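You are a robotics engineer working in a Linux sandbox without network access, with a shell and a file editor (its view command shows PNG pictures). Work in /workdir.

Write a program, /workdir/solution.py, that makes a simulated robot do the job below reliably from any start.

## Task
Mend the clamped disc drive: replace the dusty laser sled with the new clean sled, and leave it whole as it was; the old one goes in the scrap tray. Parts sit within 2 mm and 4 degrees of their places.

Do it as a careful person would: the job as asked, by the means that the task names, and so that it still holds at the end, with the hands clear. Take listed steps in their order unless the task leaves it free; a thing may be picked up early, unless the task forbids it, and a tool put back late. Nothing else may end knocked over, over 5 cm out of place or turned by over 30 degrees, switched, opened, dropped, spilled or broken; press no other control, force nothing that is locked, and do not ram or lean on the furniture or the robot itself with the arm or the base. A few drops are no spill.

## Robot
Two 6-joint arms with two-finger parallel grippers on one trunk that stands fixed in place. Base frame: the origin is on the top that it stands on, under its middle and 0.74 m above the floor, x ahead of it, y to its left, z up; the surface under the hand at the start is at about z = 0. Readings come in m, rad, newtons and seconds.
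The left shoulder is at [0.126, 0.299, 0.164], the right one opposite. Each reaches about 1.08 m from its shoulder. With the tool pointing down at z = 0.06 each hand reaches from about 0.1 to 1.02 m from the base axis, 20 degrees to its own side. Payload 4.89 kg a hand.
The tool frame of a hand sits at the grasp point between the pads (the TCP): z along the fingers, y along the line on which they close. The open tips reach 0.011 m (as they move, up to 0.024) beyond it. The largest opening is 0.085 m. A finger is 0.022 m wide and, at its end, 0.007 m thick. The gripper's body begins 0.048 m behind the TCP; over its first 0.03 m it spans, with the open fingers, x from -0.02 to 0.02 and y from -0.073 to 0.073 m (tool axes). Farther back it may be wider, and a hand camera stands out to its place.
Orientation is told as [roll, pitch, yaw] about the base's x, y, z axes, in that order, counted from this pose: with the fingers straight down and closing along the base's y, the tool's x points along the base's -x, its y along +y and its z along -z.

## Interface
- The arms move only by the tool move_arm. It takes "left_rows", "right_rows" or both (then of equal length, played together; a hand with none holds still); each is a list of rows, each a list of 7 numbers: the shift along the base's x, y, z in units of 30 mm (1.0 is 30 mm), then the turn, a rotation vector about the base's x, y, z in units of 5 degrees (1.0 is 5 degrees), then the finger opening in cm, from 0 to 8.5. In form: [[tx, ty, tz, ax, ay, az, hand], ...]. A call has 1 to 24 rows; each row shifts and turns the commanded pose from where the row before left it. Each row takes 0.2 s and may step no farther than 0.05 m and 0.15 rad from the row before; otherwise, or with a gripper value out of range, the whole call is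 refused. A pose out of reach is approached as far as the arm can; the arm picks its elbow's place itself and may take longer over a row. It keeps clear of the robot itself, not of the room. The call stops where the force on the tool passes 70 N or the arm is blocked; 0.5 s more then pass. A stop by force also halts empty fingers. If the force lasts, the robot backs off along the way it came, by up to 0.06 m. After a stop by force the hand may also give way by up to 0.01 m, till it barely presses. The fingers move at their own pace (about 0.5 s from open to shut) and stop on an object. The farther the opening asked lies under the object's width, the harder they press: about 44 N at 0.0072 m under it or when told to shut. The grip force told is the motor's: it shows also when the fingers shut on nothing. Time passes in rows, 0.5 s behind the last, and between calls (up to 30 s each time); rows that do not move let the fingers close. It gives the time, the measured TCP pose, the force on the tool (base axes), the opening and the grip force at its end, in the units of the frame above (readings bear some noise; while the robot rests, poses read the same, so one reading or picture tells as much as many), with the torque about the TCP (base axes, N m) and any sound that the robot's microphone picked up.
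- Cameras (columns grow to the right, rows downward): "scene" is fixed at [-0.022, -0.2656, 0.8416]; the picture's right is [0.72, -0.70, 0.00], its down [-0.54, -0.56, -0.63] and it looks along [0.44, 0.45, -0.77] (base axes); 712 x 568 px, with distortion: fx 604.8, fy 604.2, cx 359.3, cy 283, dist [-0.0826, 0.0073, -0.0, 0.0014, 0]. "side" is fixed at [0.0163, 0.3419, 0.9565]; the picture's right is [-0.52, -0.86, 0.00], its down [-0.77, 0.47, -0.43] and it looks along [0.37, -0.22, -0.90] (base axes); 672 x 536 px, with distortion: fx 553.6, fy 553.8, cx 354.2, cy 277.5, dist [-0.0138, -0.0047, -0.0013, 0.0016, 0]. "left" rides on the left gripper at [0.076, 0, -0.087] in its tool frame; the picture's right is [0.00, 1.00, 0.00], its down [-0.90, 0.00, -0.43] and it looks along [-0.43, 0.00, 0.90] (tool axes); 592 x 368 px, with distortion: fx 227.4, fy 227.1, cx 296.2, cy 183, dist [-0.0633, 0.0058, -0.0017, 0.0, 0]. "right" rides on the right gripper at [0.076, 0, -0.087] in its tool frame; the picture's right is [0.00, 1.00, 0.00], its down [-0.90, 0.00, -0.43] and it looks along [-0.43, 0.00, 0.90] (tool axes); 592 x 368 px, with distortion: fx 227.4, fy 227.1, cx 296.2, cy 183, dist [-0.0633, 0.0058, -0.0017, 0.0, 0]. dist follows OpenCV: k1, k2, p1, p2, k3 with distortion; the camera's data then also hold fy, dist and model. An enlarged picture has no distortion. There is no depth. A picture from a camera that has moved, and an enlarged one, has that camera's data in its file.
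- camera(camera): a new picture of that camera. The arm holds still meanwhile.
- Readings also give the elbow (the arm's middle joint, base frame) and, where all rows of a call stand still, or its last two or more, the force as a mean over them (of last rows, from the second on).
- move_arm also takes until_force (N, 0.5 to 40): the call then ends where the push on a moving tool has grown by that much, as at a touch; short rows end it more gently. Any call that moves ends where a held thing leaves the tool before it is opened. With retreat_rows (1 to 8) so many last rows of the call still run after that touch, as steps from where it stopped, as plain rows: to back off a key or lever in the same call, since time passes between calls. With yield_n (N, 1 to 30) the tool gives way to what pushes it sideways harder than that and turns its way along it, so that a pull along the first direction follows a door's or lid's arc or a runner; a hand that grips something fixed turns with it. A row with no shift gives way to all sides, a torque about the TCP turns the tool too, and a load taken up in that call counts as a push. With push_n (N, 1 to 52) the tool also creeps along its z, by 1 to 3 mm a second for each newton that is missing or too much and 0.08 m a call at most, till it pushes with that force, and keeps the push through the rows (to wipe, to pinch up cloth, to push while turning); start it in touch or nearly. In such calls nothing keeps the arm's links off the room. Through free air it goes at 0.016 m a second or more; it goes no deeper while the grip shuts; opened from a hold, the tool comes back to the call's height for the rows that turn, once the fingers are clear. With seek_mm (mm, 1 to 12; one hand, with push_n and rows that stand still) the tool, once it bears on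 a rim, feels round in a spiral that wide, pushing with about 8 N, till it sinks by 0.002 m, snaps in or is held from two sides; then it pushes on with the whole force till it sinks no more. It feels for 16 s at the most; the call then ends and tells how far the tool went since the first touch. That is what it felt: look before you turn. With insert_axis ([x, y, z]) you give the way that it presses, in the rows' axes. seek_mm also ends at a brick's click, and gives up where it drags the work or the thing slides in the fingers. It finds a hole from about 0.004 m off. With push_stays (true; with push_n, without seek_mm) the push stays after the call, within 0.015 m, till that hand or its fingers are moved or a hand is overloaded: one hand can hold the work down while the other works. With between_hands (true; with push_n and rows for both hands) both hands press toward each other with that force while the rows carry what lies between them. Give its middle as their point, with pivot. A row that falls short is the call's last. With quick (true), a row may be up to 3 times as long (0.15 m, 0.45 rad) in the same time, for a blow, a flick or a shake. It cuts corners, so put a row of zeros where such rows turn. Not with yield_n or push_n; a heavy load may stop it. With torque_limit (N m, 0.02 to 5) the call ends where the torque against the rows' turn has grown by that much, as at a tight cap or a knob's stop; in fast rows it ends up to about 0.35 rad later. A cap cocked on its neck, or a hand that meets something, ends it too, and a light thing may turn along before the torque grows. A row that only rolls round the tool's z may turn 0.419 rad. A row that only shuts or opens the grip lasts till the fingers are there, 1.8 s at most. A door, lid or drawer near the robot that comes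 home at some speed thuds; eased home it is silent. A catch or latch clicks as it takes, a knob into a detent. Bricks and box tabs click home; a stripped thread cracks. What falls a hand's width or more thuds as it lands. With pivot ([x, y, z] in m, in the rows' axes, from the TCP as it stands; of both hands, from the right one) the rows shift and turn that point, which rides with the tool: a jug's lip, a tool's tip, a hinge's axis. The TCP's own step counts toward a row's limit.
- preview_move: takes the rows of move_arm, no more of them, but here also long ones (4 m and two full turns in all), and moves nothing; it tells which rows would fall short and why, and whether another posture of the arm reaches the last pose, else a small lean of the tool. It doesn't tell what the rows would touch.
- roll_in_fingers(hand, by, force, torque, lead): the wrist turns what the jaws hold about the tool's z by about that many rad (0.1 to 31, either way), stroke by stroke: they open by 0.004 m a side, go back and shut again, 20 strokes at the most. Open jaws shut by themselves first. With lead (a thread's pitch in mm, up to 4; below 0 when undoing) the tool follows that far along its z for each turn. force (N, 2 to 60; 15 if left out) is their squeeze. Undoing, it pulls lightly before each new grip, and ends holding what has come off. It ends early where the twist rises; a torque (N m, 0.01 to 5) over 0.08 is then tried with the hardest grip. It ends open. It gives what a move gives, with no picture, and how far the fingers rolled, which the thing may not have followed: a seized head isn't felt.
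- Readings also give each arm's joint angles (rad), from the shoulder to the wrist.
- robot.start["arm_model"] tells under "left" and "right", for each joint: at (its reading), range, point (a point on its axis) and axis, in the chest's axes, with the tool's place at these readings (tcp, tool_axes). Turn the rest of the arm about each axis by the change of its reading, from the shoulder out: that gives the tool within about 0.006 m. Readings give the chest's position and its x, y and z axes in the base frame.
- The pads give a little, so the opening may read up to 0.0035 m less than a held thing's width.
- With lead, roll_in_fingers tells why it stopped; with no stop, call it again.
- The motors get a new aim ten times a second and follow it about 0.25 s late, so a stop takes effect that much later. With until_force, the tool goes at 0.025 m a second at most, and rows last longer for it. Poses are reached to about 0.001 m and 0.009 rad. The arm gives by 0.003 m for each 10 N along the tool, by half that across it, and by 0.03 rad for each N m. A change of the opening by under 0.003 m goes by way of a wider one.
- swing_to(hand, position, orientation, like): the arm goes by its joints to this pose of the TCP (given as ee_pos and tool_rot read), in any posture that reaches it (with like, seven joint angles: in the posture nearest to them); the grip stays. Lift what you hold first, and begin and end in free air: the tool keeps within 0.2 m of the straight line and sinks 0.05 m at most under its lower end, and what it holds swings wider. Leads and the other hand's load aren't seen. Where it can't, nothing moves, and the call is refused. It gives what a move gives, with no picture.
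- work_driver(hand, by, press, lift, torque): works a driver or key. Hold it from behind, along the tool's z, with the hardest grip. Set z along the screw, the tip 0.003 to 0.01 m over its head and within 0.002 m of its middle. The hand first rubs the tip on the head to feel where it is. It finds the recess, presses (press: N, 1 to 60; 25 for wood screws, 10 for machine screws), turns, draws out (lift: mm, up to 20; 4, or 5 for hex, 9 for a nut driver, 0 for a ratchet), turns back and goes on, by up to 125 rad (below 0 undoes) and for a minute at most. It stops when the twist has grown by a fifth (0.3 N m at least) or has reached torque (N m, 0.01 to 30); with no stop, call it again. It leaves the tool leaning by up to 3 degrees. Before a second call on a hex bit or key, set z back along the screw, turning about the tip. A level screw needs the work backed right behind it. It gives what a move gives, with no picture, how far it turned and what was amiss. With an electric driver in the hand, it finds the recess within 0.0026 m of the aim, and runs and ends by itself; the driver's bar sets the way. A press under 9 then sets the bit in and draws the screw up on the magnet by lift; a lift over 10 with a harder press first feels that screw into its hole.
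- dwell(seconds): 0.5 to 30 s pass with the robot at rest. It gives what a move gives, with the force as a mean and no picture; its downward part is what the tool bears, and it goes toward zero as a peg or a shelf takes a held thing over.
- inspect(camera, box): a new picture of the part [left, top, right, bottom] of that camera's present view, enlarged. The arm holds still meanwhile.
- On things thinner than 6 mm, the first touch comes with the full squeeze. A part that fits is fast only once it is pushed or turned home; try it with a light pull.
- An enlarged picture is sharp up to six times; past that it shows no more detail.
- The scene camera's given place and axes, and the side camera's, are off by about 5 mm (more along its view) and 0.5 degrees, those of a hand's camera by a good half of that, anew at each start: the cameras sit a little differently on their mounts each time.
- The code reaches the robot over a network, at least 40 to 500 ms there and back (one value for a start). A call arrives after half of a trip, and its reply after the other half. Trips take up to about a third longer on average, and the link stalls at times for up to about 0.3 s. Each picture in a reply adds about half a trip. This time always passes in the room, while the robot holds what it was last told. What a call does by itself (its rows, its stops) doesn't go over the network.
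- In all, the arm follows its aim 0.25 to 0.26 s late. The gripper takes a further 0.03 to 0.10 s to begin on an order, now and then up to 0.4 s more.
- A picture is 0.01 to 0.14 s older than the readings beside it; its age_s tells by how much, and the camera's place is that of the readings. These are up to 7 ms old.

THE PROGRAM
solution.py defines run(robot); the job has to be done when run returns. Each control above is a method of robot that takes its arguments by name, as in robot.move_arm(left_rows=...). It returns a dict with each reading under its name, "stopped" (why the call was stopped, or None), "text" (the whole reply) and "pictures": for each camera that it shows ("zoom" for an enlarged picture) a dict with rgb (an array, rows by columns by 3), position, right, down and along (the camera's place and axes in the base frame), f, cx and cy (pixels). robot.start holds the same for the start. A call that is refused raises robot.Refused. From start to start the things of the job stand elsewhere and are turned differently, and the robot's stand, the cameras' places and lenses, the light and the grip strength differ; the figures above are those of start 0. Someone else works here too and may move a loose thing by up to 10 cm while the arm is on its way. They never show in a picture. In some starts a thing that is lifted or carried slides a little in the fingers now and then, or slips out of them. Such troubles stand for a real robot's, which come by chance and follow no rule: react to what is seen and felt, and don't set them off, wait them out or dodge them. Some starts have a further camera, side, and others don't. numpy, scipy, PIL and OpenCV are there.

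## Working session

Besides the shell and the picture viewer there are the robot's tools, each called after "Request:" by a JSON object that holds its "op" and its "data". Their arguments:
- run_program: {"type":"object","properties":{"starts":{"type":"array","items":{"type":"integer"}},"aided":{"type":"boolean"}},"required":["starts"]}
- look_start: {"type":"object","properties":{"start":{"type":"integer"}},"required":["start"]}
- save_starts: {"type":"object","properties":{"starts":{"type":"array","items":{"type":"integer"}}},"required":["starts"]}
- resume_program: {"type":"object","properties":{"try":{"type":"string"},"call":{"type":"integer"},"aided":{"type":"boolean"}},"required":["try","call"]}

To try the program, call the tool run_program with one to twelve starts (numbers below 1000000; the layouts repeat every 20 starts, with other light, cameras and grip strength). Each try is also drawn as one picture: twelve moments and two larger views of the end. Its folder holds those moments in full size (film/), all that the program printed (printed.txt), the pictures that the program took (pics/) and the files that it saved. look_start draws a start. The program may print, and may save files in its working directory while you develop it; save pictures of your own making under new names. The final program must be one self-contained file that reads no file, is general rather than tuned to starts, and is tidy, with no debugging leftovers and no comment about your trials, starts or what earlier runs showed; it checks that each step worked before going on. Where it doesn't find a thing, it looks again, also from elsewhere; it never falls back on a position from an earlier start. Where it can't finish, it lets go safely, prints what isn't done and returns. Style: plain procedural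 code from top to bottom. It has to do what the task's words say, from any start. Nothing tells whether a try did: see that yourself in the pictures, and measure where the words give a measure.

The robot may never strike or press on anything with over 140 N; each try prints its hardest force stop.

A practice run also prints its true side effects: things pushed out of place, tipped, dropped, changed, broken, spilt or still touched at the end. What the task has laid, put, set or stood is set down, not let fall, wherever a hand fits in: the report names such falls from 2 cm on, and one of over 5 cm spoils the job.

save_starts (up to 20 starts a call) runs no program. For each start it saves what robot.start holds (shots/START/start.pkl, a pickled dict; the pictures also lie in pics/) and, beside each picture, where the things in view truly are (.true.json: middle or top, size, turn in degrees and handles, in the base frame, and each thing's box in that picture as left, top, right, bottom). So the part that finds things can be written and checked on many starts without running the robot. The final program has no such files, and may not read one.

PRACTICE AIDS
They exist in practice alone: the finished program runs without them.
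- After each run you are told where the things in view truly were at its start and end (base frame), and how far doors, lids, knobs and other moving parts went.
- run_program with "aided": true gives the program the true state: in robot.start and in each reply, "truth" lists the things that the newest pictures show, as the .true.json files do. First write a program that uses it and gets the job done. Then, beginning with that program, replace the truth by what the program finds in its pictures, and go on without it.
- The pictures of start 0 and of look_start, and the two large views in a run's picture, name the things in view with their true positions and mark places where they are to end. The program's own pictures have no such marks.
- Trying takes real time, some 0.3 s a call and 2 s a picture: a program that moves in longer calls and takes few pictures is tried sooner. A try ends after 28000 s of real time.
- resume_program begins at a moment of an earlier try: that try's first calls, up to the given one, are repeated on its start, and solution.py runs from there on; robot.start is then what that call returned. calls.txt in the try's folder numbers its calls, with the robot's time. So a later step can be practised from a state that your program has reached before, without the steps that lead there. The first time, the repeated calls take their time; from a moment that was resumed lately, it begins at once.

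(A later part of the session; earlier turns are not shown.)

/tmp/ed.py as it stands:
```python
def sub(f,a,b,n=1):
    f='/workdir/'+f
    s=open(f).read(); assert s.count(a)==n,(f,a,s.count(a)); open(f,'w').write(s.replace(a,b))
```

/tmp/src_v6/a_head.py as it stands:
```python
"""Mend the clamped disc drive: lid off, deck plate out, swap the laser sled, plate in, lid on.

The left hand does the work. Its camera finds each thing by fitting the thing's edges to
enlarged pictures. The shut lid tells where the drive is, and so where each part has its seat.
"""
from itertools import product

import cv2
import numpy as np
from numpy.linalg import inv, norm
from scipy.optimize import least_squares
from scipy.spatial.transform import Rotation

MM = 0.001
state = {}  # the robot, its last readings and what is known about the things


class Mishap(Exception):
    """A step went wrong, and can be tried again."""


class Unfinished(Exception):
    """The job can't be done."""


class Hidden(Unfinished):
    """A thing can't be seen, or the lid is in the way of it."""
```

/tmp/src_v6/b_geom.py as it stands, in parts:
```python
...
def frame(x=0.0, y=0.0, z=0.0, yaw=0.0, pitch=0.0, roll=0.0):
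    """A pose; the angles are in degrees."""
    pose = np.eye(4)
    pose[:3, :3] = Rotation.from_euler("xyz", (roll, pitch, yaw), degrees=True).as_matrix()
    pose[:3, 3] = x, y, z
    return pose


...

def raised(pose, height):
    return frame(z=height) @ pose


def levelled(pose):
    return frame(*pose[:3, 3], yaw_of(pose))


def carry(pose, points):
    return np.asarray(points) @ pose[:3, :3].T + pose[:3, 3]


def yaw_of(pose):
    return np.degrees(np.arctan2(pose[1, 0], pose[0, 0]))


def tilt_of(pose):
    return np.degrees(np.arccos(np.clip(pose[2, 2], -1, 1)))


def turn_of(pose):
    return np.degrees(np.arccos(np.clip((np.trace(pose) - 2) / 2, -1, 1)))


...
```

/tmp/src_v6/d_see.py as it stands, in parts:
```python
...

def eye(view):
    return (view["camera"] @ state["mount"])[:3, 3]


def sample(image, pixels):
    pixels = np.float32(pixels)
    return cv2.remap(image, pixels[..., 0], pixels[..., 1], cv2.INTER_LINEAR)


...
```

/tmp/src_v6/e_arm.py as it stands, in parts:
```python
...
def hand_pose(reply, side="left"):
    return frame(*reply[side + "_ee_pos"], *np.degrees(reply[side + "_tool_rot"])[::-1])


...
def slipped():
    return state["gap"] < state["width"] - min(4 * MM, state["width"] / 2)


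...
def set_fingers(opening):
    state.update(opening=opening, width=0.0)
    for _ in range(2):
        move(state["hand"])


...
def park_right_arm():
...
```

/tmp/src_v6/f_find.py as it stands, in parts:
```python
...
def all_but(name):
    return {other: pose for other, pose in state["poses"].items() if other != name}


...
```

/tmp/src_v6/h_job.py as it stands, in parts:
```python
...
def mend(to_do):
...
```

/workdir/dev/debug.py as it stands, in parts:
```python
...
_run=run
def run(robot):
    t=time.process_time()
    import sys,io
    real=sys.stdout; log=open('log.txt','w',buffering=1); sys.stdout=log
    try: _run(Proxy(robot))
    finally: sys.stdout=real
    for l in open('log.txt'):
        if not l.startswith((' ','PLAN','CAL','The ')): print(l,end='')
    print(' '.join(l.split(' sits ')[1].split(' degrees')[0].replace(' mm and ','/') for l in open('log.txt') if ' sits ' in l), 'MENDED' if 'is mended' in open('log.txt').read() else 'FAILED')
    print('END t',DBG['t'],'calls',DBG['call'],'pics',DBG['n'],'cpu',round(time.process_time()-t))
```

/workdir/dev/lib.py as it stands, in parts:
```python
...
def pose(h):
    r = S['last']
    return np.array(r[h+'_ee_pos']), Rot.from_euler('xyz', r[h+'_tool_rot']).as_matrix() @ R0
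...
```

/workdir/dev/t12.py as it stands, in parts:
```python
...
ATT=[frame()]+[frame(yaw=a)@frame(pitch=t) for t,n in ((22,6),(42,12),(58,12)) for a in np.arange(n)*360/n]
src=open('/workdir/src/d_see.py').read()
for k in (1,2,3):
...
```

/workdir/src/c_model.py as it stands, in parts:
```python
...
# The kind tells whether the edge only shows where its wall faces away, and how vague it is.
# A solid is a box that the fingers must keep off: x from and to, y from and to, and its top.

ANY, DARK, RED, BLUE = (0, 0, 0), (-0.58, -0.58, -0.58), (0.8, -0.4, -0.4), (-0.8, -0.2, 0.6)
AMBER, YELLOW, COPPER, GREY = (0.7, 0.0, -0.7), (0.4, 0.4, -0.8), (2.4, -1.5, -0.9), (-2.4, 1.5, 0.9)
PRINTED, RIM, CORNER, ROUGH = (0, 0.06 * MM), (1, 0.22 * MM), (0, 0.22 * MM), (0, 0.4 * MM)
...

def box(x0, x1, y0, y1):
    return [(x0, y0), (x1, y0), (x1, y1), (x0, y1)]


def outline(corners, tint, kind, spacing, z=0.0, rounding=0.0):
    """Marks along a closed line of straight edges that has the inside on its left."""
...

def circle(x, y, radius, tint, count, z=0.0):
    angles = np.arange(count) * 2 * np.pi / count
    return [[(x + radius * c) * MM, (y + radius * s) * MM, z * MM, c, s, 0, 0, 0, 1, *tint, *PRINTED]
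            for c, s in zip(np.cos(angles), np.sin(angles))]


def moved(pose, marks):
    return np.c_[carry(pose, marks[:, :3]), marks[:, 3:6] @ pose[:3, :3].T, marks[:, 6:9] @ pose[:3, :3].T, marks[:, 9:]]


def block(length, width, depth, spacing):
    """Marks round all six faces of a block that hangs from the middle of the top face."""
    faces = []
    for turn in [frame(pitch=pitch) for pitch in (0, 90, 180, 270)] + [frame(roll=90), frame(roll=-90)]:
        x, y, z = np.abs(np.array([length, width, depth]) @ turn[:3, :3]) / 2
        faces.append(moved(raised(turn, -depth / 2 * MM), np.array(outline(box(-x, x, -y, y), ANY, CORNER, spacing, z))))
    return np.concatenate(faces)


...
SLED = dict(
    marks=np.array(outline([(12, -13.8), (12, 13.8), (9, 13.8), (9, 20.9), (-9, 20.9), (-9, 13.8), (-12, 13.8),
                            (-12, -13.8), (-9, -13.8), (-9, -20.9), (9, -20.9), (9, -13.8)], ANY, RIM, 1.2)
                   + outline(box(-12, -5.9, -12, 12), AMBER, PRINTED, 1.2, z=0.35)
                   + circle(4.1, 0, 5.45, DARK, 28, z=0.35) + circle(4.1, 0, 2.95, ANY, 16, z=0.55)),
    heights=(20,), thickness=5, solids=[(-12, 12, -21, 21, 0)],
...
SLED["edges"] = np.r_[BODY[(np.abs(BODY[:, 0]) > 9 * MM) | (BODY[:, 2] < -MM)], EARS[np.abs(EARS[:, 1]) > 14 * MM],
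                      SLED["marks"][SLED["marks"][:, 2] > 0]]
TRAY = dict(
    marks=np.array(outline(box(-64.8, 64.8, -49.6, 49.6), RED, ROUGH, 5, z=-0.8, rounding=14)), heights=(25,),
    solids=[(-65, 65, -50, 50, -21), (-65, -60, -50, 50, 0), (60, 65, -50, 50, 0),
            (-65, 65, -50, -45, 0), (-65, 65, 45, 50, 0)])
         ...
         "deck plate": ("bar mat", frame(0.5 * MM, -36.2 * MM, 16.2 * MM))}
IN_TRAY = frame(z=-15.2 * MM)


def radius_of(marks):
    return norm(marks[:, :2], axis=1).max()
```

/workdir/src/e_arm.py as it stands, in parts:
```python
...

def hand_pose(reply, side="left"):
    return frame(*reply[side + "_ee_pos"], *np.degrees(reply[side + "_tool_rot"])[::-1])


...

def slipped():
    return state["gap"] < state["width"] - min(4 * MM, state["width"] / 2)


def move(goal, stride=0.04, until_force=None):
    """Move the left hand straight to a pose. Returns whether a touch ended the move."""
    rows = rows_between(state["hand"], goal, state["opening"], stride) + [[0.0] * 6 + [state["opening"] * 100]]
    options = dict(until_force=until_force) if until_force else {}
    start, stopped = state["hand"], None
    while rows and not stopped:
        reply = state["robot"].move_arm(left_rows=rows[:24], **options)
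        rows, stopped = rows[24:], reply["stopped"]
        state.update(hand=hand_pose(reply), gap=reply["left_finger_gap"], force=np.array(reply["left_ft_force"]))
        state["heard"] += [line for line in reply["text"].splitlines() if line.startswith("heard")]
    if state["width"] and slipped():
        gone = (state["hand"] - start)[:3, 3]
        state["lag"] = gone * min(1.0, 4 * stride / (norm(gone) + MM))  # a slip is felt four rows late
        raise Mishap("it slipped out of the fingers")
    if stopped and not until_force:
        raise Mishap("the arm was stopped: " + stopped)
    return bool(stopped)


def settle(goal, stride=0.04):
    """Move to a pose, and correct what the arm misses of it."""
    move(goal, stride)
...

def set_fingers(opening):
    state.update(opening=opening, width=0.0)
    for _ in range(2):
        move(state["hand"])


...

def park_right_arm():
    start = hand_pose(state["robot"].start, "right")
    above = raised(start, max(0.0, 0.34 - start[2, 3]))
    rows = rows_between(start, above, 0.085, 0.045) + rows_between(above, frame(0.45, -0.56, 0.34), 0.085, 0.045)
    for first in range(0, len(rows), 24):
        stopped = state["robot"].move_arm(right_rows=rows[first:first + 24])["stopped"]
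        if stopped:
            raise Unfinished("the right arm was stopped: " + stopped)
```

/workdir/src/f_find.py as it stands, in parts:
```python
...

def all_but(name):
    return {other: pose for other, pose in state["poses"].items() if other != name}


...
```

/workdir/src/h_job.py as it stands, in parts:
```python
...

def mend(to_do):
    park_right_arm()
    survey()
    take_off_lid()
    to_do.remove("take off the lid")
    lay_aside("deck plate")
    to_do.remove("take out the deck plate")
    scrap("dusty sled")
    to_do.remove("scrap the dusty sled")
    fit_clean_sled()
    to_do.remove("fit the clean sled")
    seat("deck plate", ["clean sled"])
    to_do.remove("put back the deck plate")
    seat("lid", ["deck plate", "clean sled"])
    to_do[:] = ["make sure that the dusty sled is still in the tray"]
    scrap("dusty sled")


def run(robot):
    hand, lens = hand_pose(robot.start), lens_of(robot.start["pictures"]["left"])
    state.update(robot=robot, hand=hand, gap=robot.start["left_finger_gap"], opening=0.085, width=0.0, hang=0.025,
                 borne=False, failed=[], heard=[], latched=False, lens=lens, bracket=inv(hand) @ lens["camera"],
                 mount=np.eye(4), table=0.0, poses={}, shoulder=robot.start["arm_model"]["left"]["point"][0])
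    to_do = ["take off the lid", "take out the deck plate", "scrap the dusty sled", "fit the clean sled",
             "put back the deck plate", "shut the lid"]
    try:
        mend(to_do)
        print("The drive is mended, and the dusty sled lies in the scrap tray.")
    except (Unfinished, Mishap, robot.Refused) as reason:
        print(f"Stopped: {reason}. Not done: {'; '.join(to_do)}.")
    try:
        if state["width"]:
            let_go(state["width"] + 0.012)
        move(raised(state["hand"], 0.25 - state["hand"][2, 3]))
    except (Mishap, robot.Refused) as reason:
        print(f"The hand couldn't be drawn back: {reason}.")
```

```bash
cd /workdir; python3 - <<'E'
exec(open('/tmp/ed.py').read())
sub('src/a_head.py','''MM = 0.001
state = {}  # the robot, its last readings and what is known about the things
''','''MM = 0.001
state = {}  # the robot, its last readings and what is known about the things; see run()
''')
sub('src/b_geom.py','def raised(pose, height):\n','def raised(pose, height):\n    """A pose shifted straight up."""\n')
sub('src/b_geom.py','def levelled(pose):\n','def levelled(pose):\n    """A pose with its tilt taken out."""\n')
sub('src/b_geom.py','def carry(pose, points):\n','def carry(pose, points):\n    """Points that are given in a pose\'s own frame, in the frame outside it."""\n')
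sub('src/b_geom.py','def yaw_of(pose):\n','def yaw_of(pose):\n    """The turn about the upright, in degrees."""\n')
sub('src/b_geom.py','def tilt_of(pose):\n','def tilt_of(pose):\n    """The angle between a pose\'s z and the upright, in degrees."""\n')
sub('src/b_geom.py','def turn_of(pose):\n','def turn_of(pose):\n    """The whole angle of a pose\'s rotation, in degrees."""\n')
sub('src/c_model.py','def box(x0, x1, y0, y1):\n','def box(x0, x1, y0, y1):\n    """The corners of a rectangle, anticlockwise."""\n')
sub('src/c_model.py','def circle(x, y, radius, tint, count, z=0.0):\n','def circle(x, y, radius, tint, count, z=0.0):\n    """Marks round a disc."""\n')
sub('src/c_model.py','''def moved(pose, marks):
    return np.c_[carry(pose, marks[:, :3]), marks[:, 3:6] @ pose[:3, :3].T, marks[:, 6:9] @ pose[:3, :3].T, marks[:, 9:]]
''','''def moved(pose, marks):
    """Marks shifted and turned by a pose."""
    turn = pose[:3, :3].T
    return np.c_[carry(pose, marks[:, :3]), marks[:, 3:6] @ turn, marks[:, 6:9] @ turn, marks[:, 9:]]


def radius_of(marks):
    """How far a thing reaches from its middle."""
    return norm(marks[:, :2], axis=1).max()
''')
sub('src/c_model.py','''IN_TRAY = frame(z=-15.2 * MM)


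def radius_of(marks):
    return norm(marks[:, :2], axis=1).max()
''','''IN_TRAY = frame(z=-15.2 * MM)
''')
sub('src/c_model.py','''        faces.append(moved(raised(turn, -depth / 2 * MM), np.array(outline(box(-x, x, -y, y), ANY, CORNER, spacing, z))))
''','''        face = np.array(outline(box(-x, x, -y, y), ANY, CORNER, spacing, z))
        faces.append(moved(raised(turn, -depth / 2 * MM), face))
''')
sub('src/c_model.py','''# A solid is a box that the fingers must keep off: x from and to, y from and to, and its top.
''','''# A solid is a box that the fingers must keep off: x from and to, y from and to, and its top.
# A thing's heights are those above the table at which its top face is searched for.
''')
sub('src/c_model.py','''                      SLED["marks"][SLED["marks"][:, 2] > 0]]
TRAY''','''                      SLED["marks"][SLED["marks"][:, 2] > 0]]

TRAY''')
sub('src/d_see.py','def eye(view):\n','def eye(view):\n    """The point from which a view was taken."""\n')
sub('src/d_see.py','def sample(image, pixels):\n','def sample(image, pixels):\n    """An image\'s values at a table of pixels."""\n')
sub('src/e_arm.py','def hand_pose(reply, side="left"):\n','def hand_pose(reply, side="left"):\n    """The pose of a hand, from a reply\'s readings."""\n')
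sub('src/e_arm.py','def slipped():\n','def slipped():\n    """Whether the fingers have closed farther than the held part would let them."""\n')
sub('src/e_arm.py','def set_fingers(opening):\n','def set_fingers(opening):\n    """Open or close the fingers, and give them time to get there."""\n')
sub('src/e_arm.py','def park_right_arm():\n','def park_right_arm():\n    """Take the right hand up and to its own side, out of the left one\'s way."""\n')
sub('src/f_find.py','def all_but(name):\n','def all_but(name):\n    """The known poses of the other things."""\n')
sub('src/h_job.py','def mend(to_do):\n','def mend(to_do):\n    """Do the steps in their order, and strike each off the list once it is checked."""\n')
sub('src/h_job.py','''    state.update(robot=robot, hand=hand, gap=robot.start["left_finger_gap"], opening=0.085, width=0.0, hang=0.025,
                 borne=False, failed=[], heard=[], latched=False, lens=lens, bracket=inv(hand) @ lens["camera"],
                 mount=np.eye(4), table=0.0, poses={}, shoulder=robot.start["arm_model"]["left"]["point"][0])
''','''    state.update(
        robot=robot, shoulder=robot.start["arm_model"]["left"]["point"][0],
        hand=hand, gap=robot.start["left_finger_gap"], heard=[],  # the last readings
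        lens=lens, bracket=inv(hand) @ lens["camera"],  # the camera and its stated pose on the hand
        mount=np.eye(4),  # how far it is off that pose
        opening=0.085,  # the opening that the fingers are told
        width=0.0,  # the width of the held part; 0 with empty fingers
        hang=0.025,  # how far the fingers, or the held part, reach below the TCP
        borne=False,  # whether the held part has been set down
        latched=False,  # whether the lid was heard to snap in
        failed=[],  # poses of the hand in which a grip or a set-down went wrong
        table=0.0, poses={})  # the table's height, and the poses of the things that aren't held
''')
sub('src/h_job.py','def run(robot):\n','def run(robot):\n    """Mend the drive, tell how far that got, and draw the hand back."""\n')
E
sed -i "s/^DROP,MAXDROPS=.*/DROP,MAXDROPS={},0/" dev/debug.py; awk 'length>120{print FILENAME": "FNR": "length}' src/*.py; dev/build.sh
```

```text
1183 solution.py
```

Request:
{"op": "run_program", "data": {"starts": [1000,1101,1202,1303,1404,1505,1606,1707,1808,1909,2010,2111]}}

```text
start 1000: the program ran to its end; ended at 789 s after 593 calls; force stops 0; side effects: none; picture: runs/026_start1000/film.png
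truly, at the start (base frame, m): clean sled middle [0.347, -0.157, 0.006], turned -115.0 degrees; taped drive lid middle [0.356, 0.172, 0.043], turned -90.0 degrees; drv scrap top [0.32, 0.345, 0.004], turned -90.0 degrees; leaflet middle [0.615, 0.044, 0.133], turned -91.0 degrees; scrap tray middle [0.32, 0.345, 0.013], turned -90.0 degrees
truly, at the end (base frame, m): clean sled middle [0.319, 0.172, 0.028], turned -90.0 degrees; deck plate middle [0.335, 0.172, 0.029], turned -90.0 degrees; taped drive lid middle [0.356, 0.172, 0.043], turned -90.0 degrees; dusty laser sled middle [0.32, 0.345, 0.007], turned -90.0 degrees; drv scrap top [0.32, 0.345, 0.004], turned -90.0 degrees; scrap tray middle [0.32, 0.345, 0.013], turned -90.0 degrees; fan motor middle [0.44, -0.544, 0.041], turned -90.0 degrees; heater coil middle [0.43, -0.645, 0.031], turned -90.0 degrees; intake grille middle [0.325, -0.56, 0.041], turned -90.0 degrees; lint filter middle [0.325, -0.61, 0.041], turned -90.0 degrees; nozzle grille middle [0.315, -0.66, 0.03], turned -90.0 degrees; leaflet middle [0.624, -0.88, 0.133], turned -90.0 degrees
deck plate: it slipped out of the fingers
deck plate: it slipped out of the fingers
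0.3/0.2 0.4/0.3 0.2/0.2 0.3/0.1 0.5/0.1 MENDED
END t 789.1 calls 593 pics 118 cpu 102

start 1101: the program ran to its end; ended at 815 s after 457 calls; force stops 0; side effects: none; picture: runs/026_start1101/film.png
truly, at the start (base frame, m): clean sled middle [0.301, -0.122, 0.006], turned -91.0 degrees; taped drive lid middle [0.356, 0.222, 0.043], turned -90.0 degrees; drv scrap top [0.32, 0.395, 0.004], turned -90.0 degrees; leaflet middle [0.616, 0.116, 0.133], turned -87.0 degrees; scrap tray middle [0.32, 0.395, 0.013], turned -90.0 degrees
truly, at the end (base frame, m): clean sled middle [0.319, 0.222, 0.028], turned -90.0 degrees; deck plate middle [0.335, 0.222, 0.029], turned -90.0 degrees; taped drive lid middle [0.356, 0.222, 0.043], turned -90.0 degrees; dusty laser sled middle [0.32, 0.394, 0.007], turned -90.0 degrees; drv scrap top [0.321, 0.395, 0.004], turned -90.0 degrees; scrap tray middle [0.321, 0.395, 0.013], turned -90.0 degrees; fan motor middle [0.44, -0.494, 0.041], turned -90.0 degrees; heater coil middle [0.43, -0.595, 0.031], turned -90.0 degrees; lint filter middle [0.325, -0.56, 0.041], turned -90.0 degrees; intake grille middle [0.325, -0.51, 0.041], turned -90.0 degrees; nozzle grille middle [0.315, -0.61, 0.03], turned -90.0 degrees; leaflet middle [0.623, -0.83, 0.133], turned -90.0 degrees
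deck plate: it slipped out of the fingers
0.6/0.3 0.5/0.2 0.3/0.1 MENDED
END t 815.0 calls 457 pics 102 cpu 137

start 1202: the program ran to its end; ended at 746 s after 569 calls; force stops 0; side effects: none; picture: runs/026_start1202/film.png
truly, at the start (base frame, m): clean sled middle [0.337, -0.106, 0.006], turned -92.0 degrees; taped drive lid middle [0.356, 0.222, 0.043], turned -90.0 degrees; drv scrap top [0.32, 0.395, 0.004], turned -90.0 degrees; leaflet middle [0.624, 0.121, 0.133], turned -91.0 degrees; scrap tray middle [0.32, 0.395, 0.013], turned -90.0 degrees
truly, at the end (base frame, m): clean sled middle [0.319, 0.222, 0.028], turned -90.0 degrees; deck plate middle [0.334, 0.222, 0.029], turned -90.0 degrees; taped drive lid middle [0.356, 0.222, 0.043], turned -90.0 degrees; dusty laser sled middle [0.32, 0.395, 0.007], turned -90.0 degrees; drv scrap top [0.32, 0.395, 0.004], turned -90.0 degrees; scrap tray middle [0.32, 0.395, 0.013], turned -90.0 degrees; fan motor middle [0.44, -0.494, 0.041], turned -90.0 degrees; heater coil middle [0.43, -0.595, 0.031], turned -90.0 degrees; lint filter middle [0.325, -0.56, 0.041], turned -90.0 degrees; intake grille middle [0.325, -0.51, 0.041], turned -90.0 degrees; nozzle grille middle [0.315, -0.61, 0.03], turned -90.0 degrees; leaflet middle [0.623, -0.83, 0.133], turned -90.0 degrees
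lid: it slipped out of the fingers
lid: it slipped out of the fingers
lid: it is no longer where it was
0.5/0.2 1.0/0.1 1.1/0.1 0.2/0.2 MENDED
END t 745.5 calls 569 pics 103 cpu 67

start 1303: the program ran to its end; ended at 555 s after 431 calls; force stops 0; side effects: none; picture: runs/026_start1303/film.png
truly, at the start (base frame, m): clean sled middle [0.337, -0.107, 0.006], turned -107.0 degrees; taped drive lid middle [0.356, 0.222, 0.043], turned -90.0 degrees; drv scrap top [0.32, 0.395, 0.004], turned -90.0 degrees; leaflet middle [0.622, 0.128, 0.133], turned -92.0 degrees; scrap tray middle [0.32, 0.395, 0.013], turned -90.0 degrees
truly, at the end (base frame, m): clean sled middle [0.319, 0.221, 0.028], turned -90.0 degrees; taped drive lid middle [0.356, 0.222, 0.043], turned -90.0 degrees; dusty laser sled middle [0.32, 0.395, 0.007], turned -90.0 degrees; drv scrap top [0.321, 0.395, 0.004], turned -90.0 degrees; scrap tray middle [0.321, 0.395, 0.013], turned -90.0 degrees; fan motor middle [0.44, -0.494, 0.041], turned -90.0 degrees; heater coil middle [0.43, -0.595, 0.031], turned -90.0 degrees; lint filter middle [0.325, -0.56, 0.041], turned -90.0 degrees; intake grille middle [0.325, -0.51, 0.041], turned -90.0 degrees; nozzle grille middle [0.315, -0.61, 0.03], turned -90.0 degrees; leaflet middle [0.623, -0.83, 0.133], turned -90.0 degrees; leaflet middle [0.622, 0.128, 0.133], turned -92.0 degrees
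clean sled: it is no longer where it was
0.4/0.2 1.0/0.2 0.3/0.1 MENDED
END t 554.6 calls 431 pics 94 cpu 75

start 1404: the program ran to its end; ended at 622 s after 412 calls; force stops 0; side effects: none; picture: runs/026_start1404/film.png
truly, at the start (base frame, m): clean sled middle [0.299, -0.097, 0.016], turned -92.0 degrees; taped drive lid middle [0.356, 0.222, 0.043], turned -90.0 degrees; drv scrap top [0.32, 0.395, 0.004], turned -90.0 degrees; scrap tray middle [0.32, 0.395, 0.013], turned -90.0 degrees; leaflet middle [0.624, 0.127, 0.133], turned -91.0 degrees
truly, at the end (base frame, m): clean sled middle [0.319, 0.222, 0.028], turned -90.0 degrees; taped drive lid middle [0.356, 0.222, 0.043], turned -90.0 degrees; dusty laser sled middle [0.321, 0.395, 0.007], turned -90.0 degrees; drv scrap top [0.321, 0.395, 0.004], turned -90.0 degrees; scrap tray middle [0.321, 0.395, 0.013], turned -90.0 degrees; fan motor middle [0.44, -0.494, 0.041], turned -90.0 degrees; heater coil middle [0.43, -0.595, 0.031], turned -90.0 degrees; lint filter middle [0.325, -0.56, 0.041], turned -90.0 degrees; intake grille middle [0.325, -0.51, 0.041], turned -90.0 degrees; nozzle grille middle [0.315, -0.61, 0.03], turned -90.0 degrees; leaflet middle [0.623, -0.83, 0.133], turned -90.0 degrees; leaflet middle [0.624, 0.127, 0.133], turned -91.0 degrees
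0.4/0.3 0.8/0.3 0.5/0.0 MENDED
END t 622.0 calls 412 pics 81 cpu 64

start 1505: the program ran to its end; ended at 546 s after 356 calls; force stops 0; side effects: none; picture: runs/026_start1505/film.png
truly, at the start (base frame, m): clean sled middle [0.316, -0.042, 0.006], turned -71.0 degrees; taped drive lid middle [0.356, 0.322, 0.043], turned -90.0 degrees; drv scrap top [0.32, 0.495, 0.004], turned -90.0 degrees; scrap tray middle [0.32, 0.495, 0.013], turned -90.0 degrees; leaflet middle [0.625, 0.215, 0.133], turned -90.0 degrees
truly, at the end (base frame, m): clean sled middle [0.319, 0.321, 0.028], turned -90.0 degrees; taped drive lid middle [0.356, 0.322, 0.043], turned -90.0 degrees; dusty laser sled middle [0.32, 0.494, 0.007], turned -90.0 degrees; drv scrap top [0.32, 0.495, 0.004], turned -90.0 degrees; scrap tray middle [0.32, 0.495, 0.013], turned -90.0 degrees; heater coil middle [0.43, -0.495, 0.031], turned -90.0 degrees; lint filter middle [0.325, -0.46, 0.041], turned -90.0 degrees; fan motor middle [0.44, -0.394, 0.041], turned -90.0 degrees; nozzle grille middle [0.315, -0.51, 0.03], turned -90.0 degrees; leaflet middle [0.623, -0.73, 0.133], turned -90.0 degrees; intake grille middle [0.325, -0.41, 0.041], turned -90.0 degrees
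0.5/0.5 0.8/0.1 0.4/0.1 MENDED
END t 545.4 calls 356 pics 79 cpu 59

start 1606: the program ran to its end; ended at 424 s after 335 calls; force stops 0; side effects: none; picture: runs/026_start1606/film.png
truly, at the start (base frame, m): clean sled middle [0.3, -0.09, 0.016], turned -90.0 degrees; taped drive lid middle [0.356, 0.222, 0.043], turned -90.0 degrees; drv scrap top [0.32, 0.395, 0.004], turned -90.0 degrees; scrap tray middle [0.32, 0.395, 0.013], turned -90.0 degrees; leaflet middle [0.61, 0.103, 0.133], turned -88.0 degrees
truly, at the end (base frame, m): clean sled middle [0.32, 0.222, 0.028], turned -90.0 degrees; taped drive lid middle [0.356, 0.222, 0.043], turned -90.0 degrees; dusty laser sled middle [0.32, 0.395, 0.007], turned -90.0 degrees; drv scrap top [0.32, 0.395, 0.004], turned -90.0 degrees; scrap tray middle [0.32, 0.395, 0.013], turned -90.0 degrees; fan motor middle [0.44, -0.494, 0.041], turned -90.0 degrees; heater coil middle [0.43, -0.595, 0.031], turned -90.0 degrees; lint filter middle [0.325, -0.56, 0.041], turned -90.0 degrees; intake grille middle [0.325, -0.51, 0.041], turned -90.0 degrees; nozzle grille middle [0.315, -0.61, 0.03], turned -90.0 degrees; leaflet middle [0.623, -0.83, 0.133], turned -90.0 degrees
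0.2/0.0 0.5/0.0 0.5/0.1 MENDED
END t 423.8 calls 335 pics 81 cpu 60

start 1707: the program ran to its end; ended at 533 s after 377 calls; force stops 0; side effects: none; picture: runs/026_start1707/film.png
truly, at the start (base frame, m): clean sled middle [0.318, -0.136, 0.006], turned -115.0 degrees; taped drive lid middle [0.356, 0.222, 0.043], turned -90.0 degrees; drv scrap top [0.32, 0.395, 0.004], turned -90.0 degrees; scrap tray middle [0.32, 0.395, 0.013], turned -90.0 degrees; leaflet middle [0.605, 0.122, 0.133], turned -84.0 degrees
truly, at the end (base frame, m): clean sled middle [0.32, 0.222, 0.028], turned -90.0 degrees; deck plate middle [0.335, 0.222, 0.029], turned -90.0 degrees; taped drive lid middle [0.356, 0.222, 0.043], turned -90.0 degrees; dusty laser sled middle [0.32, 0.395, 0.007], turned -90.0 degrees; drv scrap top [0.32, 0.395, 0.004], turned -90.0 degrees; scrap tray middle [0.32, 0.395, 0.013], turned -90.0 degrees; fan motor middle [0.44, -0.494, 0.041], turned -90.0 degrees; heater coil middle [0.43, -0.595, 0.031], turned -90.0 degrees; lint filter middle [0.325, -0.56, 0.041], turned -90.0 degrees; intake grille middle [0.325, -0.51, 0.041], turned -90.0 degrees; nozzle grille middle [0.315, -0.61, 0.03], turned -90.0 degrees; leaflet middle [0.624, -0.83, 0.133], turned -90.0 degrees; leaflet middle [0.605, 0.122, 0.133], turned -84.0 degrees
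clean sled: it is no longer where it was
clean sled: the fingers met something on the way down
0.3/0.3 0.3/0.0 0.5/0.1 MENDED
END t 532.9 calls 377 pics 90 cpu 74

start 1808: the program ran to its end; ended at 540 s after 423 calls; force stops 0; side effects: none; picture: runs/026_start1808/film.png
truly, at the start (base frame, m): clean sled middle [0.25, 0.06, 0.016], turned -90.0 degrees; taped drive lid middle [0.306, 0.372, 0.043], turned -90.0 degrees; drv scrap top [0.303, 0.198, 0.004], turned 67.0 degrees; leaflet middle [0.558, 0.246, 0.133], turned -84.0 degrees; scrap tray middle [0.303, 0.198, 0.013], turned 67.0 degrees
truly, at the end (base frame, m): clean sled middle [0.269, 0.372, 0.028], turned -90.0 degrees; taped drive lid middle [0.306, 0.372, 0.043], turned -90.0 degrees; dusty laser sled middle [0.304, 0.198, 0.007], turned -90.0 degrees; drv scrap top [0.303, 0.198, 0.004], turned 67.0 degrees; scrap tray middle [0.303, 0.198, 0.013], turned 67.0 degrees; leaflet middle [0.558, 0.246, 0.133], turned -84.0 degrees; leaflet middle [0.573, -0.68, 0.133], turned -90.0 degrees; heater coil middle [0.38, -0.445, 0.031], turned -90.0 degrees; fan motor middle [0.39, -0.344, 0.041], turned -90.0 degrees; nozzle grille middle [0.265, -0.46, 0.03], turned -90.0 degrees; lint filter middle [0.275, -0.41, 0.041], turned -90.0 degrees; intake grille middle [0.275, -0.36, 0.041], turned -90.0 degrees
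0.7/0.1 0.7/0.0 0.4/0.0 MENDED
END t 540.2 calls 423 pics 83 cpu 61

start 1909: the program ran to its end; ended at 830 s after 552 calls; force stops 0; side effects: none; picture: runs/026_start1909/film.png
truly, at the start (base frame, m): clean sled middle [0.342, -0.141, 0.006], turned -80.0 degrees; taped drive lid middle [0.356, 0.222, 0.043], turned -90.0 degrees; drv scrap top [0.32, 0.395, 0.004], turned -90.0 degrees; leaflet middle [0.603, 0.058, 0.133], turned -85.0 degrees; scrap tray middle [0.32, 0.395, 0.013], turned -90.0 degrees
truly, at the end (base frame, m): clean sled middle [0.319, 0.223, 0.028], turned -90.0 degrees; deck plate middle [0.335, 0.222, 0.029], turned -90.0 degrees; taped drive lid middle [0.356, 0.222, 0.043], turned -90.0 degrees; dusty laser sled middle [0.325, 0.393, 0.007], turned -20.0 degrees; drv scrap top [0.32, 0.395, 0.004], turned -90.0 degrees; scrap tray middle [0.32, 0.395, 0.013], turned -90.0 degrees; fan motor middle [0.44, -0.494, 0.041], turned -90.0 degrees; heater coil middle [0.43, -0.595, 0.031], turned -90.0 degrees; lint filter middle [0.325, -0.56, 0.041], turned -90.0 degrees; intake grille middle [0.325, -0.51, 0.041], turned -90.0 degrees; nozzle grille middle [0.315, -0.61, 0.03], turned -90.0 degrees; leaflet middle [0.624, -0.83, 0.133], turned -90.0 degrees
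dusty sled: it slipped out of the fingers
clean sled: it slipped out of the fingers
1.2/0.2 0.5/0.0 0.3/0.0 MENDED
END t 830.0 calls 552 pics 143 cpu 187

start 2010: the program ran to its end; ended at 611 s after 461 calls; force stops 0; side effects: none; picture: runs/026_start2010/film.png
truly, at the start (base frame, m): clean sled middle [0.356, -0.18, 0.006], turned -87.0 degrees; taped drive lid middle [0.356, 0.172, 0.043], turned -90.0 degrees; drv scrap top [0.32, 0.345, 0.004], turned -90.0 degrees; leaflet middle [0.599, 0.042, 0.133], turned -83.0 degrees; scrap tray middle [0.32, 0.345, 0.013], turned -90.0 degrees
truly, at the end (base frame, m): clean sled middle [0.319, 0.173, 0.028], turned -90.0 degrees; taped drive lid middle [0.356, 0.172, 0.043], turned -90.0 degrees; dusty laser sled middle [0.32, 0.345, 0.007], turned -90.0 degrees; drv scrap top [0.32, 0.345, 0.004], turned -90.0 degrees; scrap tray middle [0.32, 0.345, 0.013], turned -90.0 degrees; fan motor middle [0.44, -0.544, 0.041], turned -90.0 degrees; heater coil middle [0.43, -0.645, 0.031], turned -90.0 degrees; intake grille middle [0.325, -0.56, 0.041], turned -90.0 degrees; lint filter middle [0.325, -0.61, 0.041], turned -90.0 degrees; nozzle grille middle [0.315, -0.66, 0.03], turned -90.0 degrees; leaflet middle [0.623, -0.88, 0.133], turned -90.0 degrees
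clean sled: it slipped out of the fingers
1.3/0.0 0.4/0.1 0.3/0.0 MENDED
END t 610.9 calls 461 pics 91 cpu 81

start 2111: the program ran to its end; ended at 628 s after 420 calls; force stops 0; side effects: none; picture: runs/026_start2111/film.png
truly, at the start (base frame, m): clean sled middle [0.341, -0.119, 0.006], turned -120.0 degrees; taped drive lid middle [0.356, 0.222, 0.043], turned -90.0 degrees; drv scrap top [0.32, 0.395, 0.004], turned -90.0 degrees; leaflet middle [0.608, 0.024, 0.133], turned -87.0 degrees; scrap tray middle [0.32, 0.395, 0.013], turned -90.0 degrees
truly, at the end (base frame, m): clean sled middle [0.319, 0.221, 0.028], turned -90.0 degrees; taped drive lid middle [0.356, 0.222, 0.043], turned -90.0 degrees; dusty laser sled middle [0.32, 0.395, 0.007], turned -90.0 degrees; drv scrap top [0.32, 0.395, 0.004], turned -90.0 degrees; scrap tray middle [0.32, 0.395, 0.013], turned -90.0 degrees; fan motor middle [0.44, -0.494, 0.041], turned -90.0 degrees; heater coil middle [0.43, -0.595, 0.031], turned -90.0 degrees; lint filter middle [0.325, -0.56, 0.041], turned -90.0 degrees; intake grille middle [0.325, -0.51, 0.041], turned -90.0 degrees; nozzle grille middle [0.315, -0.61, 0.03], turned -90.0 degrees; leaflet middle [0.623, -0.83, 0.133], turned -90.0 degrees
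0.5/0.2 0.8/0.1 0.2/0.0 MENDED
END t 627.7 calls 420 pics 88 cpu 67
```

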